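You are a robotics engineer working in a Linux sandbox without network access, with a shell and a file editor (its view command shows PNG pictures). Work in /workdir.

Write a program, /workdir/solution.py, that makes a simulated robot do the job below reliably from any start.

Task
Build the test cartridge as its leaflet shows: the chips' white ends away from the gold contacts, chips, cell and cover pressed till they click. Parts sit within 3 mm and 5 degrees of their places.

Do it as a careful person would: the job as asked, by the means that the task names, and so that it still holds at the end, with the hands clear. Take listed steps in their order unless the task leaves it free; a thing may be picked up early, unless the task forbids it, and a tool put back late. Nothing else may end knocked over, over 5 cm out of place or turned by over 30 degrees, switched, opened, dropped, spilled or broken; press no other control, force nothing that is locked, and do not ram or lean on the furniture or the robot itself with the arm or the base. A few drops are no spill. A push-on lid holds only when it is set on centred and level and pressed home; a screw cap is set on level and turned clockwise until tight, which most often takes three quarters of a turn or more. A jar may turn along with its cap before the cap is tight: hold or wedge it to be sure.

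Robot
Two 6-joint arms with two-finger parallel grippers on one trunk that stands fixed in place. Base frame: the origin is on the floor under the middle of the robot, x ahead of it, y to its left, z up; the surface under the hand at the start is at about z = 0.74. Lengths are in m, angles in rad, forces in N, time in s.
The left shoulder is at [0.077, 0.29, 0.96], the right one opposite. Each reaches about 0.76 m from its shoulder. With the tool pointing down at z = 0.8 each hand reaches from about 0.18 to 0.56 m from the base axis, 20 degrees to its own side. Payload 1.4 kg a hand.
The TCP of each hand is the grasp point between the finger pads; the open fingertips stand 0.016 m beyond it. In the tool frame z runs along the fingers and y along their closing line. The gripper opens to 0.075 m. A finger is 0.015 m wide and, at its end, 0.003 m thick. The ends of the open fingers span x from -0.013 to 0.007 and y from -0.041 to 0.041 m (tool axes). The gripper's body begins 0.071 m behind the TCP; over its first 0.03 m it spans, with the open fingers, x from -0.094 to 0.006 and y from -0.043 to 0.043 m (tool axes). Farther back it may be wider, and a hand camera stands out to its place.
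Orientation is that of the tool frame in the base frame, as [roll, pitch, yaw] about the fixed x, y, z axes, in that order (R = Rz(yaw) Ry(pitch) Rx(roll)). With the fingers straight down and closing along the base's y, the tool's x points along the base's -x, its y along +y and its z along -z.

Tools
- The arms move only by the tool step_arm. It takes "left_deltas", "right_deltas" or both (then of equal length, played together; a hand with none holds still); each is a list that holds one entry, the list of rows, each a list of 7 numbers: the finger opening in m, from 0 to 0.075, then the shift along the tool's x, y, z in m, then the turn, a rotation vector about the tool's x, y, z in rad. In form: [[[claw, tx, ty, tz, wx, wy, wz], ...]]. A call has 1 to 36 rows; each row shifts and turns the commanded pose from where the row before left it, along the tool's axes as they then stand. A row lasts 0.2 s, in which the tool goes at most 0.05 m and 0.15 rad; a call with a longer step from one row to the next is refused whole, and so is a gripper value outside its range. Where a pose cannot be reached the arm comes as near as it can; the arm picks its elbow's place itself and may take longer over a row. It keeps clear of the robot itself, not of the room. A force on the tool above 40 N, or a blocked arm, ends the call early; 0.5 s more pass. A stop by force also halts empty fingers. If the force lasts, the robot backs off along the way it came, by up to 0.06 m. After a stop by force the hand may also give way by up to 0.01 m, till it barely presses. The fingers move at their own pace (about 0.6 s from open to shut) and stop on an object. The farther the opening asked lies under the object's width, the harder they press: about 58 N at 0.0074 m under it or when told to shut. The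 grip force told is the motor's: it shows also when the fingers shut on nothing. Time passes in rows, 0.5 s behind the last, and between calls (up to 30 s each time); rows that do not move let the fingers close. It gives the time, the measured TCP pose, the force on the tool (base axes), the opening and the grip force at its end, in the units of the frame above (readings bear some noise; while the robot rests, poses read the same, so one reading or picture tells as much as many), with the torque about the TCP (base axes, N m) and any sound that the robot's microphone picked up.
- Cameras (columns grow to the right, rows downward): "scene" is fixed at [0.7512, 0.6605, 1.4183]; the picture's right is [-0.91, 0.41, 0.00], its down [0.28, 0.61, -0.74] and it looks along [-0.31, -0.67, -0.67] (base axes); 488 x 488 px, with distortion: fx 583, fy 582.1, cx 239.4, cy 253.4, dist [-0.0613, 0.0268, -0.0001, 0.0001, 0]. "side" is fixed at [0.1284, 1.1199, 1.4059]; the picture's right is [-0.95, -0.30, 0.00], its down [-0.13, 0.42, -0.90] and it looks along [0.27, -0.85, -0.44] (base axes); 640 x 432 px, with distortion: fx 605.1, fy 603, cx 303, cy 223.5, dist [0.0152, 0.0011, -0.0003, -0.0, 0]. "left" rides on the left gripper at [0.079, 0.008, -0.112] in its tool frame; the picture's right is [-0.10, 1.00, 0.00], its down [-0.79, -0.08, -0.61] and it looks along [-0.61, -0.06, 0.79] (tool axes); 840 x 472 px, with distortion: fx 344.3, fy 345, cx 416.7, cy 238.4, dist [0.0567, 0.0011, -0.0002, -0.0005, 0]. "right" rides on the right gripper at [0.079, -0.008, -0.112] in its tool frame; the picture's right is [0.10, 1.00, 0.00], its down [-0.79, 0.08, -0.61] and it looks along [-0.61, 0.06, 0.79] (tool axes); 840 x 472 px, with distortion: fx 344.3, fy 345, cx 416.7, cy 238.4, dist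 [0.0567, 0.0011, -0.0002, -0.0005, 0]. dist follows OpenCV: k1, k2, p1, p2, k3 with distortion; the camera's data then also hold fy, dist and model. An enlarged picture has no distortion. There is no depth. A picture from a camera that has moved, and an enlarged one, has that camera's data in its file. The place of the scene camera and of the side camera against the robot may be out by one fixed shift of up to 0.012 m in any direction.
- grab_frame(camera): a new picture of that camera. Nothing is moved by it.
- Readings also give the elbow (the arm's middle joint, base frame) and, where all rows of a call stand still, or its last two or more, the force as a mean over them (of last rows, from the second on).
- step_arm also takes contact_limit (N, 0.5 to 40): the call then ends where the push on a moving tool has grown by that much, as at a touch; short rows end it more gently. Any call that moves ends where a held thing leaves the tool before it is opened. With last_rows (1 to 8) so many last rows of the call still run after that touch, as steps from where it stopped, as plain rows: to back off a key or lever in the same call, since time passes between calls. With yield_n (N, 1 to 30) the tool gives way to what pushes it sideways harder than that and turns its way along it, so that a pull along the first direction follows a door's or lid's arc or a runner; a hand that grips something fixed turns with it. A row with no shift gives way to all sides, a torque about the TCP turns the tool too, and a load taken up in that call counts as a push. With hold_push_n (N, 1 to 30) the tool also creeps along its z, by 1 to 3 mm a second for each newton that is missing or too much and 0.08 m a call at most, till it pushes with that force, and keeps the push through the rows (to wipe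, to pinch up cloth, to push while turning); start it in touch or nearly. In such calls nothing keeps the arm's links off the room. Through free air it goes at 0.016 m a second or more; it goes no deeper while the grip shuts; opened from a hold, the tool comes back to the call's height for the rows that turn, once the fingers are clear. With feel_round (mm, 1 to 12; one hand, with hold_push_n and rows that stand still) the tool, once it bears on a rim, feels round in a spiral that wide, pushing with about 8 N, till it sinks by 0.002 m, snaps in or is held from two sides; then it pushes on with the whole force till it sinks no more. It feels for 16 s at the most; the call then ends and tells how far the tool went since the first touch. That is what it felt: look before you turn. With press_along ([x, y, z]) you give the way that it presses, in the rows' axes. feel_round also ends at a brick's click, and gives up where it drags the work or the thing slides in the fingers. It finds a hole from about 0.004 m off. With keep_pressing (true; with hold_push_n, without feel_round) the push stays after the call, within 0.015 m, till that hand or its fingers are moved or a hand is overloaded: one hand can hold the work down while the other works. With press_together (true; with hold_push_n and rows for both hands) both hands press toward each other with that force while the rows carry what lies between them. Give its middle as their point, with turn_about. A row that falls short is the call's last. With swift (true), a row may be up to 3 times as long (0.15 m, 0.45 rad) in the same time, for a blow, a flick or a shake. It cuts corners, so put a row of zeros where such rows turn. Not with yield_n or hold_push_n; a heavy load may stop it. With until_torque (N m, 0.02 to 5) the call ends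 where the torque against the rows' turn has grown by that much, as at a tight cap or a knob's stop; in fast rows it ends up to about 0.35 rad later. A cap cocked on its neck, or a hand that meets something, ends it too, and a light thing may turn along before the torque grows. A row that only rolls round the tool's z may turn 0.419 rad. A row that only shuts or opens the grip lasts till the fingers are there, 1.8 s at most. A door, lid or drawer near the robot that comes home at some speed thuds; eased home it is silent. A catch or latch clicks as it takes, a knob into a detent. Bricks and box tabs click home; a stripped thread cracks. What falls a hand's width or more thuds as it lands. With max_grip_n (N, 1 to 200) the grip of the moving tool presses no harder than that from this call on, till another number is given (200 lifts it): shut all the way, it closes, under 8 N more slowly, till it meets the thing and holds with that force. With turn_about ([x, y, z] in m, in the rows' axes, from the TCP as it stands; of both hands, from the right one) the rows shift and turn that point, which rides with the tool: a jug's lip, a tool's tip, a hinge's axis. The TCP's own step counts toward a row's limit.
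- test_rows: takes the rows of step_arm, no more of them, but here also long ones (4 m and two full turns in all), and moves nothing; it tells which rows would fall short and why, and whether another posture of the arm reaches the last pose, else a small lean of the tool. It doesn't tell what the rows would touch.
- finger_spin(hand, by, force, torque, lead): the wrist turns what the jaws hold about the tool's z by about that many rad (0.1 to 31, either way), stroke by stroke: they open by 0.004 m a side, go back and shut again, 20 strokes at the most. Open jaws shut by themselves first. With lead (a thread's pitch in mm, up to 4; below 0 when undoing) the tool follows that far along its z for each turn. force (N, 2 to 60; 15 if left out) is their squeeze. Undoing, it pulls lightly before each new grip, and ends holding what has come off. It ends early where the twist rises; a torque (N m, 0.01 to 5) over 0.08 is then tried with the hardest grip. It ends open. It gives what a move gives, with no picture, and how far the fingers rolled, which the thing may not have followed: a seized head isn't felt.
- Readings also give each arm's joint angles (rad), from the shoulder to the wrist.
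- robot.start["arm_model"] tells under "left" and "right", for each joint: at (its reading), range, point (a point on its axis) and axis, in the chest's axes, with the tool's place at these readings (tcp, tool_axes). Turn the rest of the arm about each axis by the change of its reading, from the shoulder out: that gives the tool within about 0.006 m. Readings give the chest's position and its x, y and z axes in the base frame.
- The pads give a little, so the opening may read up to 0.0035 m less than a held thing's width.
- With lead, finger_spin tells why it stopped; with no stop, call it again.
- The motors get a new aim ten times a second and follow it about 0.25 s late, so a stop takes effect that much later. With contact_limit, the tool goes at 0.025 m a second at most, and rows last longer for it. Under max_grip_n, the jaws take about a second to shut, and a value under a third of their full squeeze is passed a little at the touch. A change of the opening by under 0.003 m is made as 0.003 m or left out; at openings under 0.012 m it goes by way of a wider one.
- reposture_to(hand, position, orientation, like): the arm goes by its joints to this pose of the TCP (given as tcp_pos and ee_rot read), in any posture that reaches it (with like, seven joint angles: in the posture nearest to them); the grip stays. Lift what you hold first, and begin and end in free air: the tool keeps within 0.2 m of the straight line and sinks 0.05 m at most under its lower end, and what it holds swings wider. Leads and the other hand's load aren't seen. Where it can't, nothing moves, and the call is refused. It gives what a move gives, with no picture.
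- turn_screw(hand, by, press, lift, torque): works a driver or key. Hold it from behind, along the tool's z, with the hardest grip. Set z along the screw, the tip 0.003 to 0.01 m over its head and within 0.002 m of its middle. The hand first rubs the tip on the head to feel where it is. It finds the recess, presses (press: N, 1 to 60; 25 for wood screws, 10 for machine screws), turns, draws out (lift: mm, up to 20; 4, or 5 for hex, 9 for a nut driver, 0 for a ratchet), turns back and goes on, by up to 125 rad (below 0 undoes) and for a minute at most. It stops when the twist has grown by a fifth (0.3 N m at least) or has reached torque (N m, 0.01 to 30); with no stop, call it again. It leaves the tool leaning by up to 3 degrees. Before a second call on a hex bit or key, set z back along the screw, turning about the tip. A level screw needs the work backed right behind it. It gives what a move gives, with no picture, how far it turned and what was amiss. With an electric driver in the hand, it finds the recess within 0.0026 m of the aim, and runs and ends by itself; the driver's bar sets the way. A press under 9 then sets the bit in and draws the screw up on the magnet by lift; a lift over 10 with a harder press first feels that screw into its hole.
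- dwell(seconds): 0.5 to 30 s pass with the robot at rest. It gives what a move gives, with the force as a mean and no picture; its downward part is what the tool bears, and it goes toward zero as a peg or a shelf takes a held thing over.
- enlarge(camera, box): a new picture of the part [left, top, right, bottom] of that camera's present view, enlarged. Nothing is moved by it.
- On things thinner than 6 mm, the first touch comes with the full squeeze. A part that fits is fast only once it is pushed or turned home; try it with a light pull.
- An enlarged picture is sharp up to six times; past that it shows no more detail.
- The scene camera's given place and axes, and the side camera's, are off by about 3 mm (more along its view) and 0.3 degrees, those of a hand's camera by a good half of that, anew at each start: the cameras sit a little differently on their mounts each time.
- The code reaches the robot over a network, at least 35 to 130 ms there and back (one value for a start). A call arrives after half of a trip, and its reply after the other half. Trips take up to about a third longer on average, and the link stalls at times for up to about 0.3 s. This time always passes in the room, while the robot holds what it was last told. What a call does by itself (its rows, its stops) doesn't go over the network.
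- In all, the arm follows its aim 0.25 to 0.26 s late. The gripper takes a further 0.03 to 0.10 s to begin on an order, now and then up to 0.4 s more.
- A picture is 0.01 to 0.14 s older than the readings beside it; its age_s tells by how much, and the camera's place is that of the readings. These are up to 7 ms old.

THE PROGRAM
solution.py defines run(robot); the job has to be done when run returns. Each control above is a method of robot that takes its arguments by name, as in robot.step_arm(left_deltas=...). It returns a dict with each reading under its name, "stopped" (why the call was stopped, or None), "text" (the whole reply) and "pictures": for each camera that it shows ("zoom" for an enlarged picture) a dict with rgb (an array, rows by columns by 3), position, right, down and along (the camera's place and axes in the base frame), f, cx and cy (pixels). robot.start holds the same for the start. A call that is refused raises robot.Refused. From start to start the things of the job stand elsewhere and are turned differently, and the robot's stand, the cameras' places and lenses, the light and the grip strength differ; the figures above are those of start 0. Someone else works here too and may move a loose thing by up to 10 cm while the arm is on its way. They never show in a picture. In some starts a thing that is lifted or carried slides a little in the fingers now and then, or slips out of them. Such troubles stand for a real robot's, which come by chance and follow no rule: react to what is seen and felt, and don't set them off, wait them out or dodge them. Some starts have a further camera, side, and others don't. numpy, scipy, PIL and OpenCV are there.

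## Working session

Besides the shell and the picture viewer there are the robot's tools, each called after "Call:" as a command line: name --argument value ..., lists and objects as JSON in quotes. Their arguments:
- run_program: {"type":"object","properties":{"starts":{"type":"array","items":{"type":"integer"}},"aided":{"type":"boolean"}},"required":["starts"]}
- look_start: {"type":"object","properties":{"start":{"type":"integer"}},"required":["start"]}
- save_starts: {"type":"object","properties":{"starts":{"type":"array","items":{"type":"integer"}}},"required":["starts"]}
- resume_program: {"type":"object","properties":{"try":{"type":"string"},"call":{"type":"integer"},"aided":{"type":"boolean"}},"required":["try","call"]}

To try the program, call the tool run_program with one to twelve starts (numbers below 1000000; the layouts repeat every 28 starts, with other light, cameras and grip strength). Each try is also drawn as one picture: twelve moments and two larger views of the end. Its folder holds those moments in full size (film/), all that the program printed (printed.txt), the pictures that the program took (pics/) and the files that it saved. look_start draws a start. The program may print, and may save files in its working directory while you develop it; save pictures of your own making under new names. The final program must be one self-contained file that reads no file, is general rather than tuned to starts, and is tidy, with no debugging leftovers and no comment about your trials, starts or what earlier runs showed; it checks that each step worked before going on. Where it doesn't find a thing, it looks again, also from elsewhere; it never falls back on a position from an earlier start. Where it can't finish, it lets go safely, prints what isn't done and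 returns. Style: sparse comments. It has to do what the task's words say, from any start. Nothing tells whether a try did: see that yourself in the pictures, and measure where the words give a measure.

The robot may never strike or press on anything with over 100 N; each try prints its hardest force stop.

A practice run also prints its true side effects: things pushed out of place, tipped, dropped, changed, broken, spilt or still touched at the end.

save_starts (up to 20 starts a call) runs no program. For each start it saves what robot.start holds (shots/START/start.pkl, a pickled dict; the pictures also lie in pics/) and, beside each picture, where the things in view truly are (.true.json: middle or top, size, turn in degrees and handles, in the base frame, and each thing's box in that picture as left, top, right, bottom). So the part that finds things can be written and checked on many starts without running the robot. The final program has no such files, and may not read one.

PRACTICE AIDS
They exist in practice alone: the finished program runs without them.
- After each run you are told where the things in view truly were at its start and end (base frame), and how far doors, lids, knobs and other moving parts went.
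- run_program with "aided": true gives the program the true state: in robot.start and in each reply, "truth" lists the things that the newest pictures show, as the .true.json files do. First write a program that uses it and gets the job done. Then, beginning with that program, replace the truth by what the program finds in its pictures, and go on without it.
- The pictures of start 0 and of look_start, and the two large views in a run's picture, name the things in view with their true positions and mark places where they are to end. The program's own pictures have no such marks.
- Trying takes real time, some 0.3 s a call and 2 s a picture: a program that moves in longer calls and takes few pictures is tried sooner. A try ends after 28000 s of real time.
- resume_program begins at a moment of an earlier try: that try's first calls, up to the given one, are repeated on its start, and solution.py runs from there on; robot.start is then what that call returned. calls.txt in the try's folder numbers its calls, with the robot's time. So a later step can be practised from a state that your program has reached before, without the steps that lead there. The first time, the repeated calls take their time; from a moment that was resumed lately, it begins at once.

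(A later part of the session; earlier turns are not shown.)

```bash
cd /workdir; cat src/g_build.py
```

```text
# ---------------------------------------------------------------- building

class Trouble(Exception):
    """A step did not work; the build recovers and tries again."""


class Builder:
    SPOTS = [(510, 140), (510, -130), (600, 260), (380, 30), (600, -120), (430, 380), (420, -330),
             (600, 400), (600, 50), (330, 250)]  # looked at in turn, they show the bench within reach
    GRIP_FORCE, FIRM_GRIP = 25, 45
    PRESS_FORCES = (22, 26, 32)
    COVER_FORCE = 2  # pushed harder in the grip, the cover would tip the cartridge in its jig

    def __init__(self, robot):
        self.link = Link(robot)
        self.scene = Scene(self.link)
        self.plan = Planner(self.scene)
        self.arms, self.parked, self.lost_at = self.scene.arms, set(), []

    # ---- moving

    def other(self, arm):
        return next(a for a in self.arms.values() if a is not arm)

    def load(self, arm):
        return next((p for p in self.scene.parts if p.arm is arm), None)

    def check(self, arm, reply):
        part = self.load(arm)
        if part and arm.width() < 3:
            raise Trouble(f"the {part.kind.name} slipped out of the fingers")
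        if reply["stopped"]:
            raise Trouble(reply["stopped"])

    def raised(self, arm, T):
        """T, or so much higher that the gripper and its load pass over everything."""
        P, part = hand_points(T, arm.width()), self.load(arm)
        if part:
            P = np.vstack([P, apply(T @ part.held, part.kind.corners)])
        return shift(z=max(0, Scene.TABLE_HEIGHT + 46 - P[:, 2].min())) @ T

    def travel(self, arm, T, claw=None):
        """Goes to T, by way of an easy posture if the direct way is barred."""
        self.parked.discard(arm)
        self.check(arm, arm.follow(self.route(arm, T), claw))
        if arm.cut_short and norm(gap(arm.T, T)) > 20:
            for goal in (tool_pose((330, 300 * HANDS[arm.hand], 900)), T):
                self.check(arm, arm.follow(self.route(arm, goal)))
        if arm.adrift or norm(gap(arm.aim, arm.read())[:3]) > 14:
            arm.restate_aim()

    def route(self, arm, T):
        """Up, across by the joints so that the wrist turns the way it can, and down."""
        start, end = self.raised(arm, arm.T), self.raised(arm, T)
        q0, q1 = joints_for(arm.hand, start), joints_for(arm.hand, end)
        step = 30 if self.load(arm) else 42
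        if np.isnan(q0 + q1).any():
            across = between(start, end, step, 7)
        else:
            rows = np.ceil(1.3 * max(norm(gap(start, end)[:3]) / step, norm(q1 - q0) / 0.14)) + 1
            share = (1 - np.cos(np.linspace(0, np.pi, int(rows) + 1)[1:])) / 2
            share = 0.5 * share + 0.5 * np.arange(1, rows + 1) / rows
            across = [self.raised(arm, forward(arm.hand, q0 + (q1 - q0) * s)[0]) for s in share]
        return between(arm.T, start, 20, 7) + across + between(end, T, 20, 7)

    def park(self, arm):
        if arm not in self.parked:
            self.travel(arm, tool_pose((280, 410 * HANDS[arm.hand], 950)))
            self.parked.add(arm)

    def take_turn(self, hand):
        self.park(self.other(self.arms[hand]))
        return self.arms[hand]

    def home(self, arm, now, target, marks, back, tolerance, observe):
        """Corrects the arm until the marks of the pose now() lie on those of target().

        Gives how far it is still out along back, the way it came from.
        """
        aim = shift(z=0.8) @ arm.reading_for(target() @ inv(now()) @ arm.T)
        for attempt in range(16):
            self.check(arm, arm.settle(aim, 7 * back))
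            observe()
            off = apply(now(), marks) - apply(target(), marks)
            along = off @ back
            aside = np.linalg.norm(off - np.outer(along, back), axis=1).max()
            allowed = tolerance * min(1 + 0.1 * attempt, 2.1)
            if aside < allowed and abs(along.mean()) < 3 and np.ptp(along) < 1.8:
                return along.mean()
            gain = max(0.45, 0.7 ** attempt)
            aim = nudged(now(), gain * gap(now(), target())) @ inv(now()) @ arm.aim
        raise Trouble("the hand does not come to its place")

    # ---- looking

    def prepare(self):
        for arm in self.arms.values():
            self.park(arm)
            arm.calibrate()
        self.scene.find_kit()
        for spot in self.SPOTS:
            if self.scene.kit is None:
                arm = self.view(spot, 400)
                self.scene.find_kit(arm.shoot())
        if self.scene.kit is None:
            raise Trouble("the kit is not to be seen")

    def view(self, spot, distance):
        hand, T = viewpoint((*spot[:2], Scene.TABLE_HEIGHT), distance)
        arm = self.take_turn(hand)
        self.travel(arm, T, 0)
        return arm

    def survey(self, kinds, patience=3):
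        """Looks from one place after another until these kinds are found."""
        views = [(spot, 300) for spot in self.lost_at] + [(spot, 460) for spot in self.SPOTS]
        self.lost_at = []
        for spot, distance in views:
            if not self.scene.missing(kinds):
                break
            self.scene.search(self.view(spot, distance), sum(STEPS, []), patience)

    def forget(self, part):
        self.lost_at.append(part.middle())
        self.scene.lost[part.kind] = part.T
        self.scene.parts.remove(part)

    def observe(self, arm, part, spread=2, turning=4, at_work=False):
        """A close look at a part and, at_work, at its seat too."""
        also = [Part(part.kind, self.scene.seat(part.kind)).around(10)] if at_work else []
        wider = max(6, 2 * spread)
        for again, margin, doubt in ((False, 2 + 2 * spread, (spread, turning)),
                                     (True, 3 * wider, (wider, 14))):
            if again and (at_work or part.arm is not arm):
                self.scene.locate(arm, 10)
            focus = np.vstack([part.around(margin), *also])
            pic = self.scene.look(arm, focus, part.kind.on is BOARD) if at_work else arm.shoot(focus)
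            if (again or pic.anchored or not at_work) and self.scene.find(part, pic, *doubt).sure():
                return pic
        if not part.arm and not part.clicked:
            self.forget(part)
        raise Trouble(f"the {part.kind.name} is not where it was")

    def examine(self, arm, part, spread, at_work=False):
        """A first look from near, which also tells a chip's kind and which way round it lies."""
        self.scene.locate(arm)
        pic = self.observe(arm, part, spread, 8, at_work)
        if part.kind in CHIPS and facing(part.T, pic) > LEGIBLE:
            self.scene.read(part, pic, 1.2, 3)

    def misfit(self, part):
        """How far the part's corners are from their places: sideways, and its middle in height."""
        seat = self.scene.seat(part.kind)
        off = apply(inv(seat) @ part.T, part.kind.feet) - part.kind.feet
        return np.linalg.norm(off[:, :2], axis=1).max(), off[:, 2].mean(), tilt(inv(seat) @ part.T)

    def perched(self, part):
        """Whether the part is in its place, even if it rocks there on what it has to snap past."""
        aside, high, slant = self.misfit(part)
        if part.kind.presses and part.kind is not UNREAD_CHIP and not part.jammed:
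            return aside < 2.2 + slant / 8 and high < part.kind.proud + 5 and slant < 35
        return self.seated(part)

    def entered(self, part):
        aside, high, slant = self.misfit(part)
        return aside < 1.7 and high < (5.9 if part.kind.presses else 4.2) and slant < 18

    def seated(self, part):
        aside, high, slant = self.misfit(part)
        level = -2 < high < 1.1 + 1.5 * part.clicked and slant < 3
        return part.kind is not UNREAD_CHIP and aside < 2.2 and level

    # ---- handling

    def close_on(self, arm, part, G, width, back):
        """From a little way off along back: lines the fingers up with grip G, moves in and shuts."""
        P = hand_points(part.T @ G, width + Planner.SPARE_TO_TAKE)
        clear = (apply(part.T, part.kind.corners) @ back).max() - (P @ back).min() + 3
        solids = self.scene.solids(part)
        hover = next((h for h in clear + np.arange(0, 24, 4) if clearance(P + h * back, solids) > 5), clear)
        marks = lattice((-6, 6, -width / 2, width / 2, TIP, TIP), 100)
        out = self.home(arm, lambda: arm.T, lambda: shift(*hover * back) @ part.T @ G, marks, back, 1.2,
                        lambda: self.observe(arm, part))
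        arm.push(-(hover + out) * back, 2)
        for attempt in range(5):
            self.observe(arm, part, 1.2, 3)
            off = gap(arm.T, part.T @ G)[:3]
            deep = off @ back
            if -0.9 - 0.1 * attempt < deep < 1.2 + 0.5 * attempt and norm(off) < 2.8 + 0.4 * attempt:
                break
            if norm(off) > 7 - attempt or attempt == 4:
                raise Trouble(f"the fingers do not get round the {part.kind.name}")
            arm.push(0.6 * off + 0.5 * min(deep, 0) * back)
        if not self.shut(arm, width, back):
            raise Trouble(f"the fingers missed the {part.kind.name}")

    def shut(self, arm, width, back):
        """Whether the fingers close to that width.

        Stopped just short, they hold the foam too; shut too far, they were not deep enough.
        """
        for attempt in range(6):
            arm.grip(0, max_grip_n=self.GRIP_FORCE)
            reached = arm.width()
            if min(width - 4.5, 0.83 * width) < reached < width + 0.35:
                return True
            arm.grip(max(width, reached) + 6)
            if reached > width + 2 or reached < width and attempt > 1:
                break
            arm.push((1.5 if reached > width else -2.5) * back)
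        return False

    def pick(self, part):
        chosen = None
        for _ in range(4):
            costs = self.plan.pick(part)
            hand = min(costs, key=lambda h: costs[h].min())
            if part.misses > 1 or not np.isfinite(costs[hand].min()):
                self.dislodge(part)
                raise Trouble(f"the {part.kind.name} could not be gripped where it lay")
            if chosen and costs[chosen[0]][chosen[1]] < costs[hand].min() + 1.2:
                break
            chosen = hand, costs[hand].argmin()
            arm, grip = self.take_turn(hand), chosen[1]
            self.travel(arm, self.raised(arm, shift(z=28) @ part.T @ part.kind.grips[grip]),
                        part.kind.widths[grip] + Planner.SPARE_TO_TAKE)
            self.examine(arm, part, 5)
        G = part.kind.grips[grip]
        back = self.way_up(part.T @ G)
        part.misses += 1
        self.close_on(arm, part, G, part.kind.widths[grip], back)
        part.misses = 0
        part.put(part.T @ G @ inv(part.kind.holds[grip]), arm)
        if part.kind in CHIPS and self.scene.wedged(part):
            self.pull_free(part)
        else:
            self.check(arm, arm.push(16 * back, 2))
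        self.observe(arm, part, 2.5, 6)

    def dislodge(self, part):
        """Pushes a part away from what keeps the fingers off it."""
        (hand, tool, way), up = self.plan.sweep(part), np.array([0, 0, 1.0])
        if hand:
            arm = self.take_turn(hand)
            self.travel(arm, shift(z=35) @ tool, 0)
            self.scene.locate(arm)
            self.observe(arm, part, 5, 8)
            out = self.home(arm, lambda: arm.T, lambda: shift(z=16) @ tool, [[0, 0, TIP]], up, 1.5,
                            lambda: self.scene.look(arm))
            arm.push(-(16 + out) * up, 2)
            arm.push(way, 8)
            part.put(shift(*0.7 * way) @ part.T)
        self.forget(part)

    def pull_free(self, part):
        """Rocks a wedged part out under a light pull while the other hand holds the kit down."""
        arm, holder, free = part.arm, self.other(part.arm), False
        tool = self.plan.hold_down(part, holder.hand)
        if tool is not None:
            self.travel(holder, shift(z=25) @ tool, 0)
            self.scene.locate(holder)
            holder.go(shift(z=3) @ tool)
            holder.bear(holder.downward(tool[:3, 3]), 27, [6] + [3] * 12)
            arm.grip(0, max_grip_n=self.FIRM_GRIP)
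            start, rest, low = arm.aim, arm.lift_force(), arm.T[2, 3]
            for _ in range(16):
                rise = 5 * (rest - arm.lift_force() < 10)
                aim = shift(*-rise * arm.downward(part.middle())) @ arm.aim
                stopped = arm.command([nudged(aim, np.r_[0, 0, 0, angle * part.T[:3, 1]])
                                       for angle in (7, 0, -7, 0) * 2])["stopped"]
                free = not stopped and arm.T[2, 3] > low + 14 and rest - arm.lift_force() < 7
                if stopped or free:
                    break
            if not free:
                arm.command(between(arm.aim, start, 10, 5))
            holder.go(shift(z=25) @ tool, step=10)
            self.park(holder)
        if not free:
            self.let_go(arm, 16 * self.way_up(arm.T))
            raise Trouble(f"the {part.kind.name} sticks in the foam")
        self.scene.follow_kit()

    @staticmethod
    def way_up(tool):
        """Upward, as far as that lies in the plane of the pads."""
        up = np.array([0, 0, 1]) - tool[2, 1] * tool[:3, 1]
        return up / norm(up)

    def let_go(self, arm, back, spare=Planner.SPARE_TO_LEAVE):
        part = self.load(arm)
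        if part:
            part.put(part.T)
        arm.grip(arm.width() + 1 + spare)
        arm.push(back, 2)

    def lay_down(self, part, place):
        arm = part.arm
        self.travel(arm, shift(z=22) @ place @ inv(part.held))
        self.scene.locate(arm)
        self.observe(arm, part, 2.5, 6)
        self.check(arm, arm.go(shift(z=6) @ place @ inv(part.held)))
        self.scene.locate(arm)
        arm.push([0, 0, place[2, 3] - part.T[2, 3] - 2.5], 4)
        self.let_go(arm, 18 * self.way_up(arm.T))
        part.put(shift(z=place[2, 3] - part.T[2, 3]) @ part.T)
        self.observe(arm, part, 4, 8)

    def hand_over(self, part):
        """Turns a part over by passing it from hand to hand."""
        giver, taker = part.arm, self.other(part.arm)
        place, grip = self.plan.meeting(part, taker.hand)
        if place is None:
            raise Trouble(f"there is no way to turn the {part.kind.name} over")
        G, width = part.kind.holds[grip], part.kind.widths[grip]
        self.travel(giver, place @ inv(part.held))
        self.observe(giver, part, 2.5, 6)
        self.travel(taker, part.T @ G @ shift(z=-75), width + Planner.SPARE_TO_TAKE)
        self.check(taker, taker.go(part.T @ G @ shift(z=-45)))
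        self.scene.find_holder(part, self.scene.locate(taker))
        supposed = part.held
        if not any(self.scene.read(part, taker.shoot(part.around(2 * spread)), spread, 8)
                   for spread in (6, 12)):
            raise Trouble(f"the {part.kind.name} cannot be made out in the other hand")
        G = inv(part.held) @ supposed @ G
        self.close_on(taker, part, G, width, -(part.T @ G)[:3, 2])
        part.put(part.T, taker)
        self.let_go(giver, -70 * giver.T[:3, 2], 12)
        self.park(giver)
        self.observe(taker, part, 3, 8)

    def fetch(self, part):
        """Ends with the part held in a way that suits its seat."""
        for attempt in range(4):
            self.pick(part)
            for turned in (False, True):
                direct = self.plan.seat_cost(part.arm.hand, part, self.plan.present_grip(part))[0]
                if part.unread:
                    direct = np.inf
                if direct < Planner.REGRIP + 1 + 3 * attempt:
                    return
                detour, place = self.plan.place_to_lay(part)
                if direct < detour + Planner.REGRIP + 1:
                    return
                if np.isfinite(detour):
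                    self.lay_down(part, place)
                    break
                if turned or part.held[2, 2] < -0.3:
                    raise Trouble(f"the {part.kind.name} is badly held")
                self.hand_over(part)
        raise Trouble(f"no grip on the {part.kind.name} suits its place")

    def insert(self, part):
        arm, kind = part.arm, part.kind
        up, creep = np.array([0, 0, 1.0]), 0.65 if kind.on is BOARD else 0.3

        def above():
            return shift(*creep * arm.inward()[:2], kind.hover) @ self.scene.seat(kind)

        def observe(spread=2):
            if not self.observe(arm, part, spread, 2 * spread, True).anchored:
                if kind.on:
                    self.scene.part(kind.on).built = False
                raise Trouble(f"the place for the {kind.name} is not to be seen")

        for _ in range(2):
            self.travel(arm, shift(z=16) @ above() @ inv(part.held))
            if self.scene.locate(arm).anchored or not self.scene.follow_kit():
                break
        observe(3)
        for _ in range(3):
            out = self.home(arm, lambda: part.T, above, kind.feet, up, 0.7 if kind.on is SHELL else 0.5, observe)
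            arm.push(-(kind.hover + out - kind.proud + 2.5) * up, 4)
            observe()
            if self.entered(part):
                clicks = self.link.clicks
                if kind.presses:
                    arm.grip(0, max_grip_n=self.FIRM_GRIP)
                    self.bear_down(arm, part, self.COVER_FORCE if kind is COVER else self.PRESS_FORCES[0])
                spare = Planner.SPARE_TO_LEAVE * (2 if kind is COVER else 1)
                self.let_go(arm, 16 * self.way_up(arm.T), spare)
                part.clicked, part.jammed = self.link.clicks > clicks, False
                self.observe(arm, part, 2, 8, True)
                return arm
            self.check(arm, arm.push((kind.hover + 6) * up, 2))
        raise Trouble(f"the {kind.name} does not go in")

    def bear_down(self, arm, part, force):
        """Pushes a part down and toward the middle of its seat, and eases off again."""
        start, off = arm.aim, gap(self.scene.seat(part.kind), part.T)[:2]
        way = arm.downward(part.middle()) - 0.35 * np.r_[off.clip(-1, 1), 0]
        arm.bear(way, force, [8] + [4] * 6)
        for aim in between(arm.aim, start, 4.5, 5):
            arm.command([aim])
            if arm.lift_force() < 1.5:
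                break

    def press(self, part, last):
        """Presses on the part with both fingertips till it clicks."""
        hand, tool, opening = self.plan.press(part, last)
        arm, up = self.take_turn(hand), np.array([0, 0, 1.0])
        height = part.kind.proud + 6
        self.travel(arm, shift(z=height + 10) @ tool, opening)
        self.scene.locate(arm)
        clicks = self.link.clicks
        for force in self.PRESS_FORCES:
            self.home(arm, lambda: arm.T, lambda: shift(z=height) @ tool, [[0, 0, TIP]], up, 1.0,
                      lambda: self.scene.look(arm, part.around(14), part.kind.on is BOARD))
            arm.push(-(height - part.kind.proud + 2) * up, 3)
            self.bear_down(arm, part, force)
            self.check(arm, arm.go(shift(z=height + 12) @ tool))
            part.clicked |= self.link.clicks > clicks
            self.observe(arm, part, 2, 8, True)
            if part.clicked or not self.perched(part):
                return
        part.jammed = self.misfit(part)[1] > 2

    def install(self, part):
        if not part.clicked:
            arm = self.inspect(part) if self.perched(part) else None
            if not self.perched(part):
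                self.fetch(part)
                arm = self.insert(part)
            if part.kind.presses and self.perched(part) and not (part.clicked and self.seated(part)):
                self.press(part, arm)
        if not (part.clicked or self.seated(part)):
            raise Trouble(f"the {part.kind.name} does not sit in its place")
        self.scene.build_in(part)

    def inspect(self, part):
        arm = self.view(part.middle(), 160 + 2 * part.kind.radius)
        self.examine(arm, part, 3, part.kind.on is BOARD)
        return arm

    def recover(self):
        """Lays down what is still held and lifts both hands clear."""
        for arm in sorted(self.arms.values(), key=lambda a: self.load(a) is not None):
            part = self.load(arm)
            if part:
                arm.grip(0)
            if arm not in self.parked:
                arm.push(-25 * arm.T[:3, 2] if arm.T[2, 2] > -0.6 else 20 * self.way_up(arm.T), 2)
            if part and arm.width() < 3:
                self.forget(part)
            if self.load(arm):
                self.set_aside(part)
            else:
                self.park(arm)

    def set_aside(self, part):
        arm = part.arm
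        self.scene.follow_kit()
        cost, place = self.plan.place_to_leave(part)
        if np.isfinite(cost):
            self.travel(arm, shift(z=25) @ place @ inv(part.held))
        arm.push([0, 0, -(part.middle()[2] - Scene.TABLE_HEIGHT + 10)], 20, contact_limit=12)
        self.let_go(arm, 25 * self.way_up(arm.T), 10)
        self.forget(part)

    def next_part(self, kinds):
        """The part of this step that is easiest to fetch."""
        self.survey(kinds, 5)
        todo = [p for p in self.scene.parts if not p.built
                and (p.kind in kinds or p.kind is UNREAD_CHIP and kinds is BIG_CHIPS)]
        if not todo:
            raise Trouble(f"the {self.scene.missing(kinds)[0].name} is not to be found")
        if len(todo) == 1:
            return todo[0]
        return min(todo, key=lambda p: -1 if self.perched(p) else min(map(np.min, self.plan.pick(p).values())))

    def unbuilt(self, kinds):
        built = self.scene.fastened + [part.kind for part in self.scene.parts if part.built]
        return [kind for kind in kinds if kind not in built]

    def build(self):
        self.prepare()
        self.survey(sum(STEPS, []))
        troubles = [0] * len(STEPS)
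        while self.unbuilt(sum(STEPS, [])):
            step = next(k for k, kinds in enumerate(STEPS) if self.unbuilt(kinds))
            try:
                self.install(self.next_part(STEPS[step]))
            except Trouble as trouble:
                print("Trouble:", trouble)
                troubles[step] += 1
                if troubles[step] > 4 + 2 * len(STEPS[step]):
                    raise
                self.recover()
                self.scene.follow_kit()


def run(robot):
    builder = Builder(robot)
    try:
        builder.build()
    except (Trouble, robot.Refused) as trouble:
        print("Giving up:", trouble)
    builder.recover()
    for arm in builder.arms.values():
        builder.park(arm)
    left = builder.unbuilt(sum(STEPS, []))
    print("Not fitted: " + ", ".join(kind.name for kind in left) if left else "The cartridge is built.")
```

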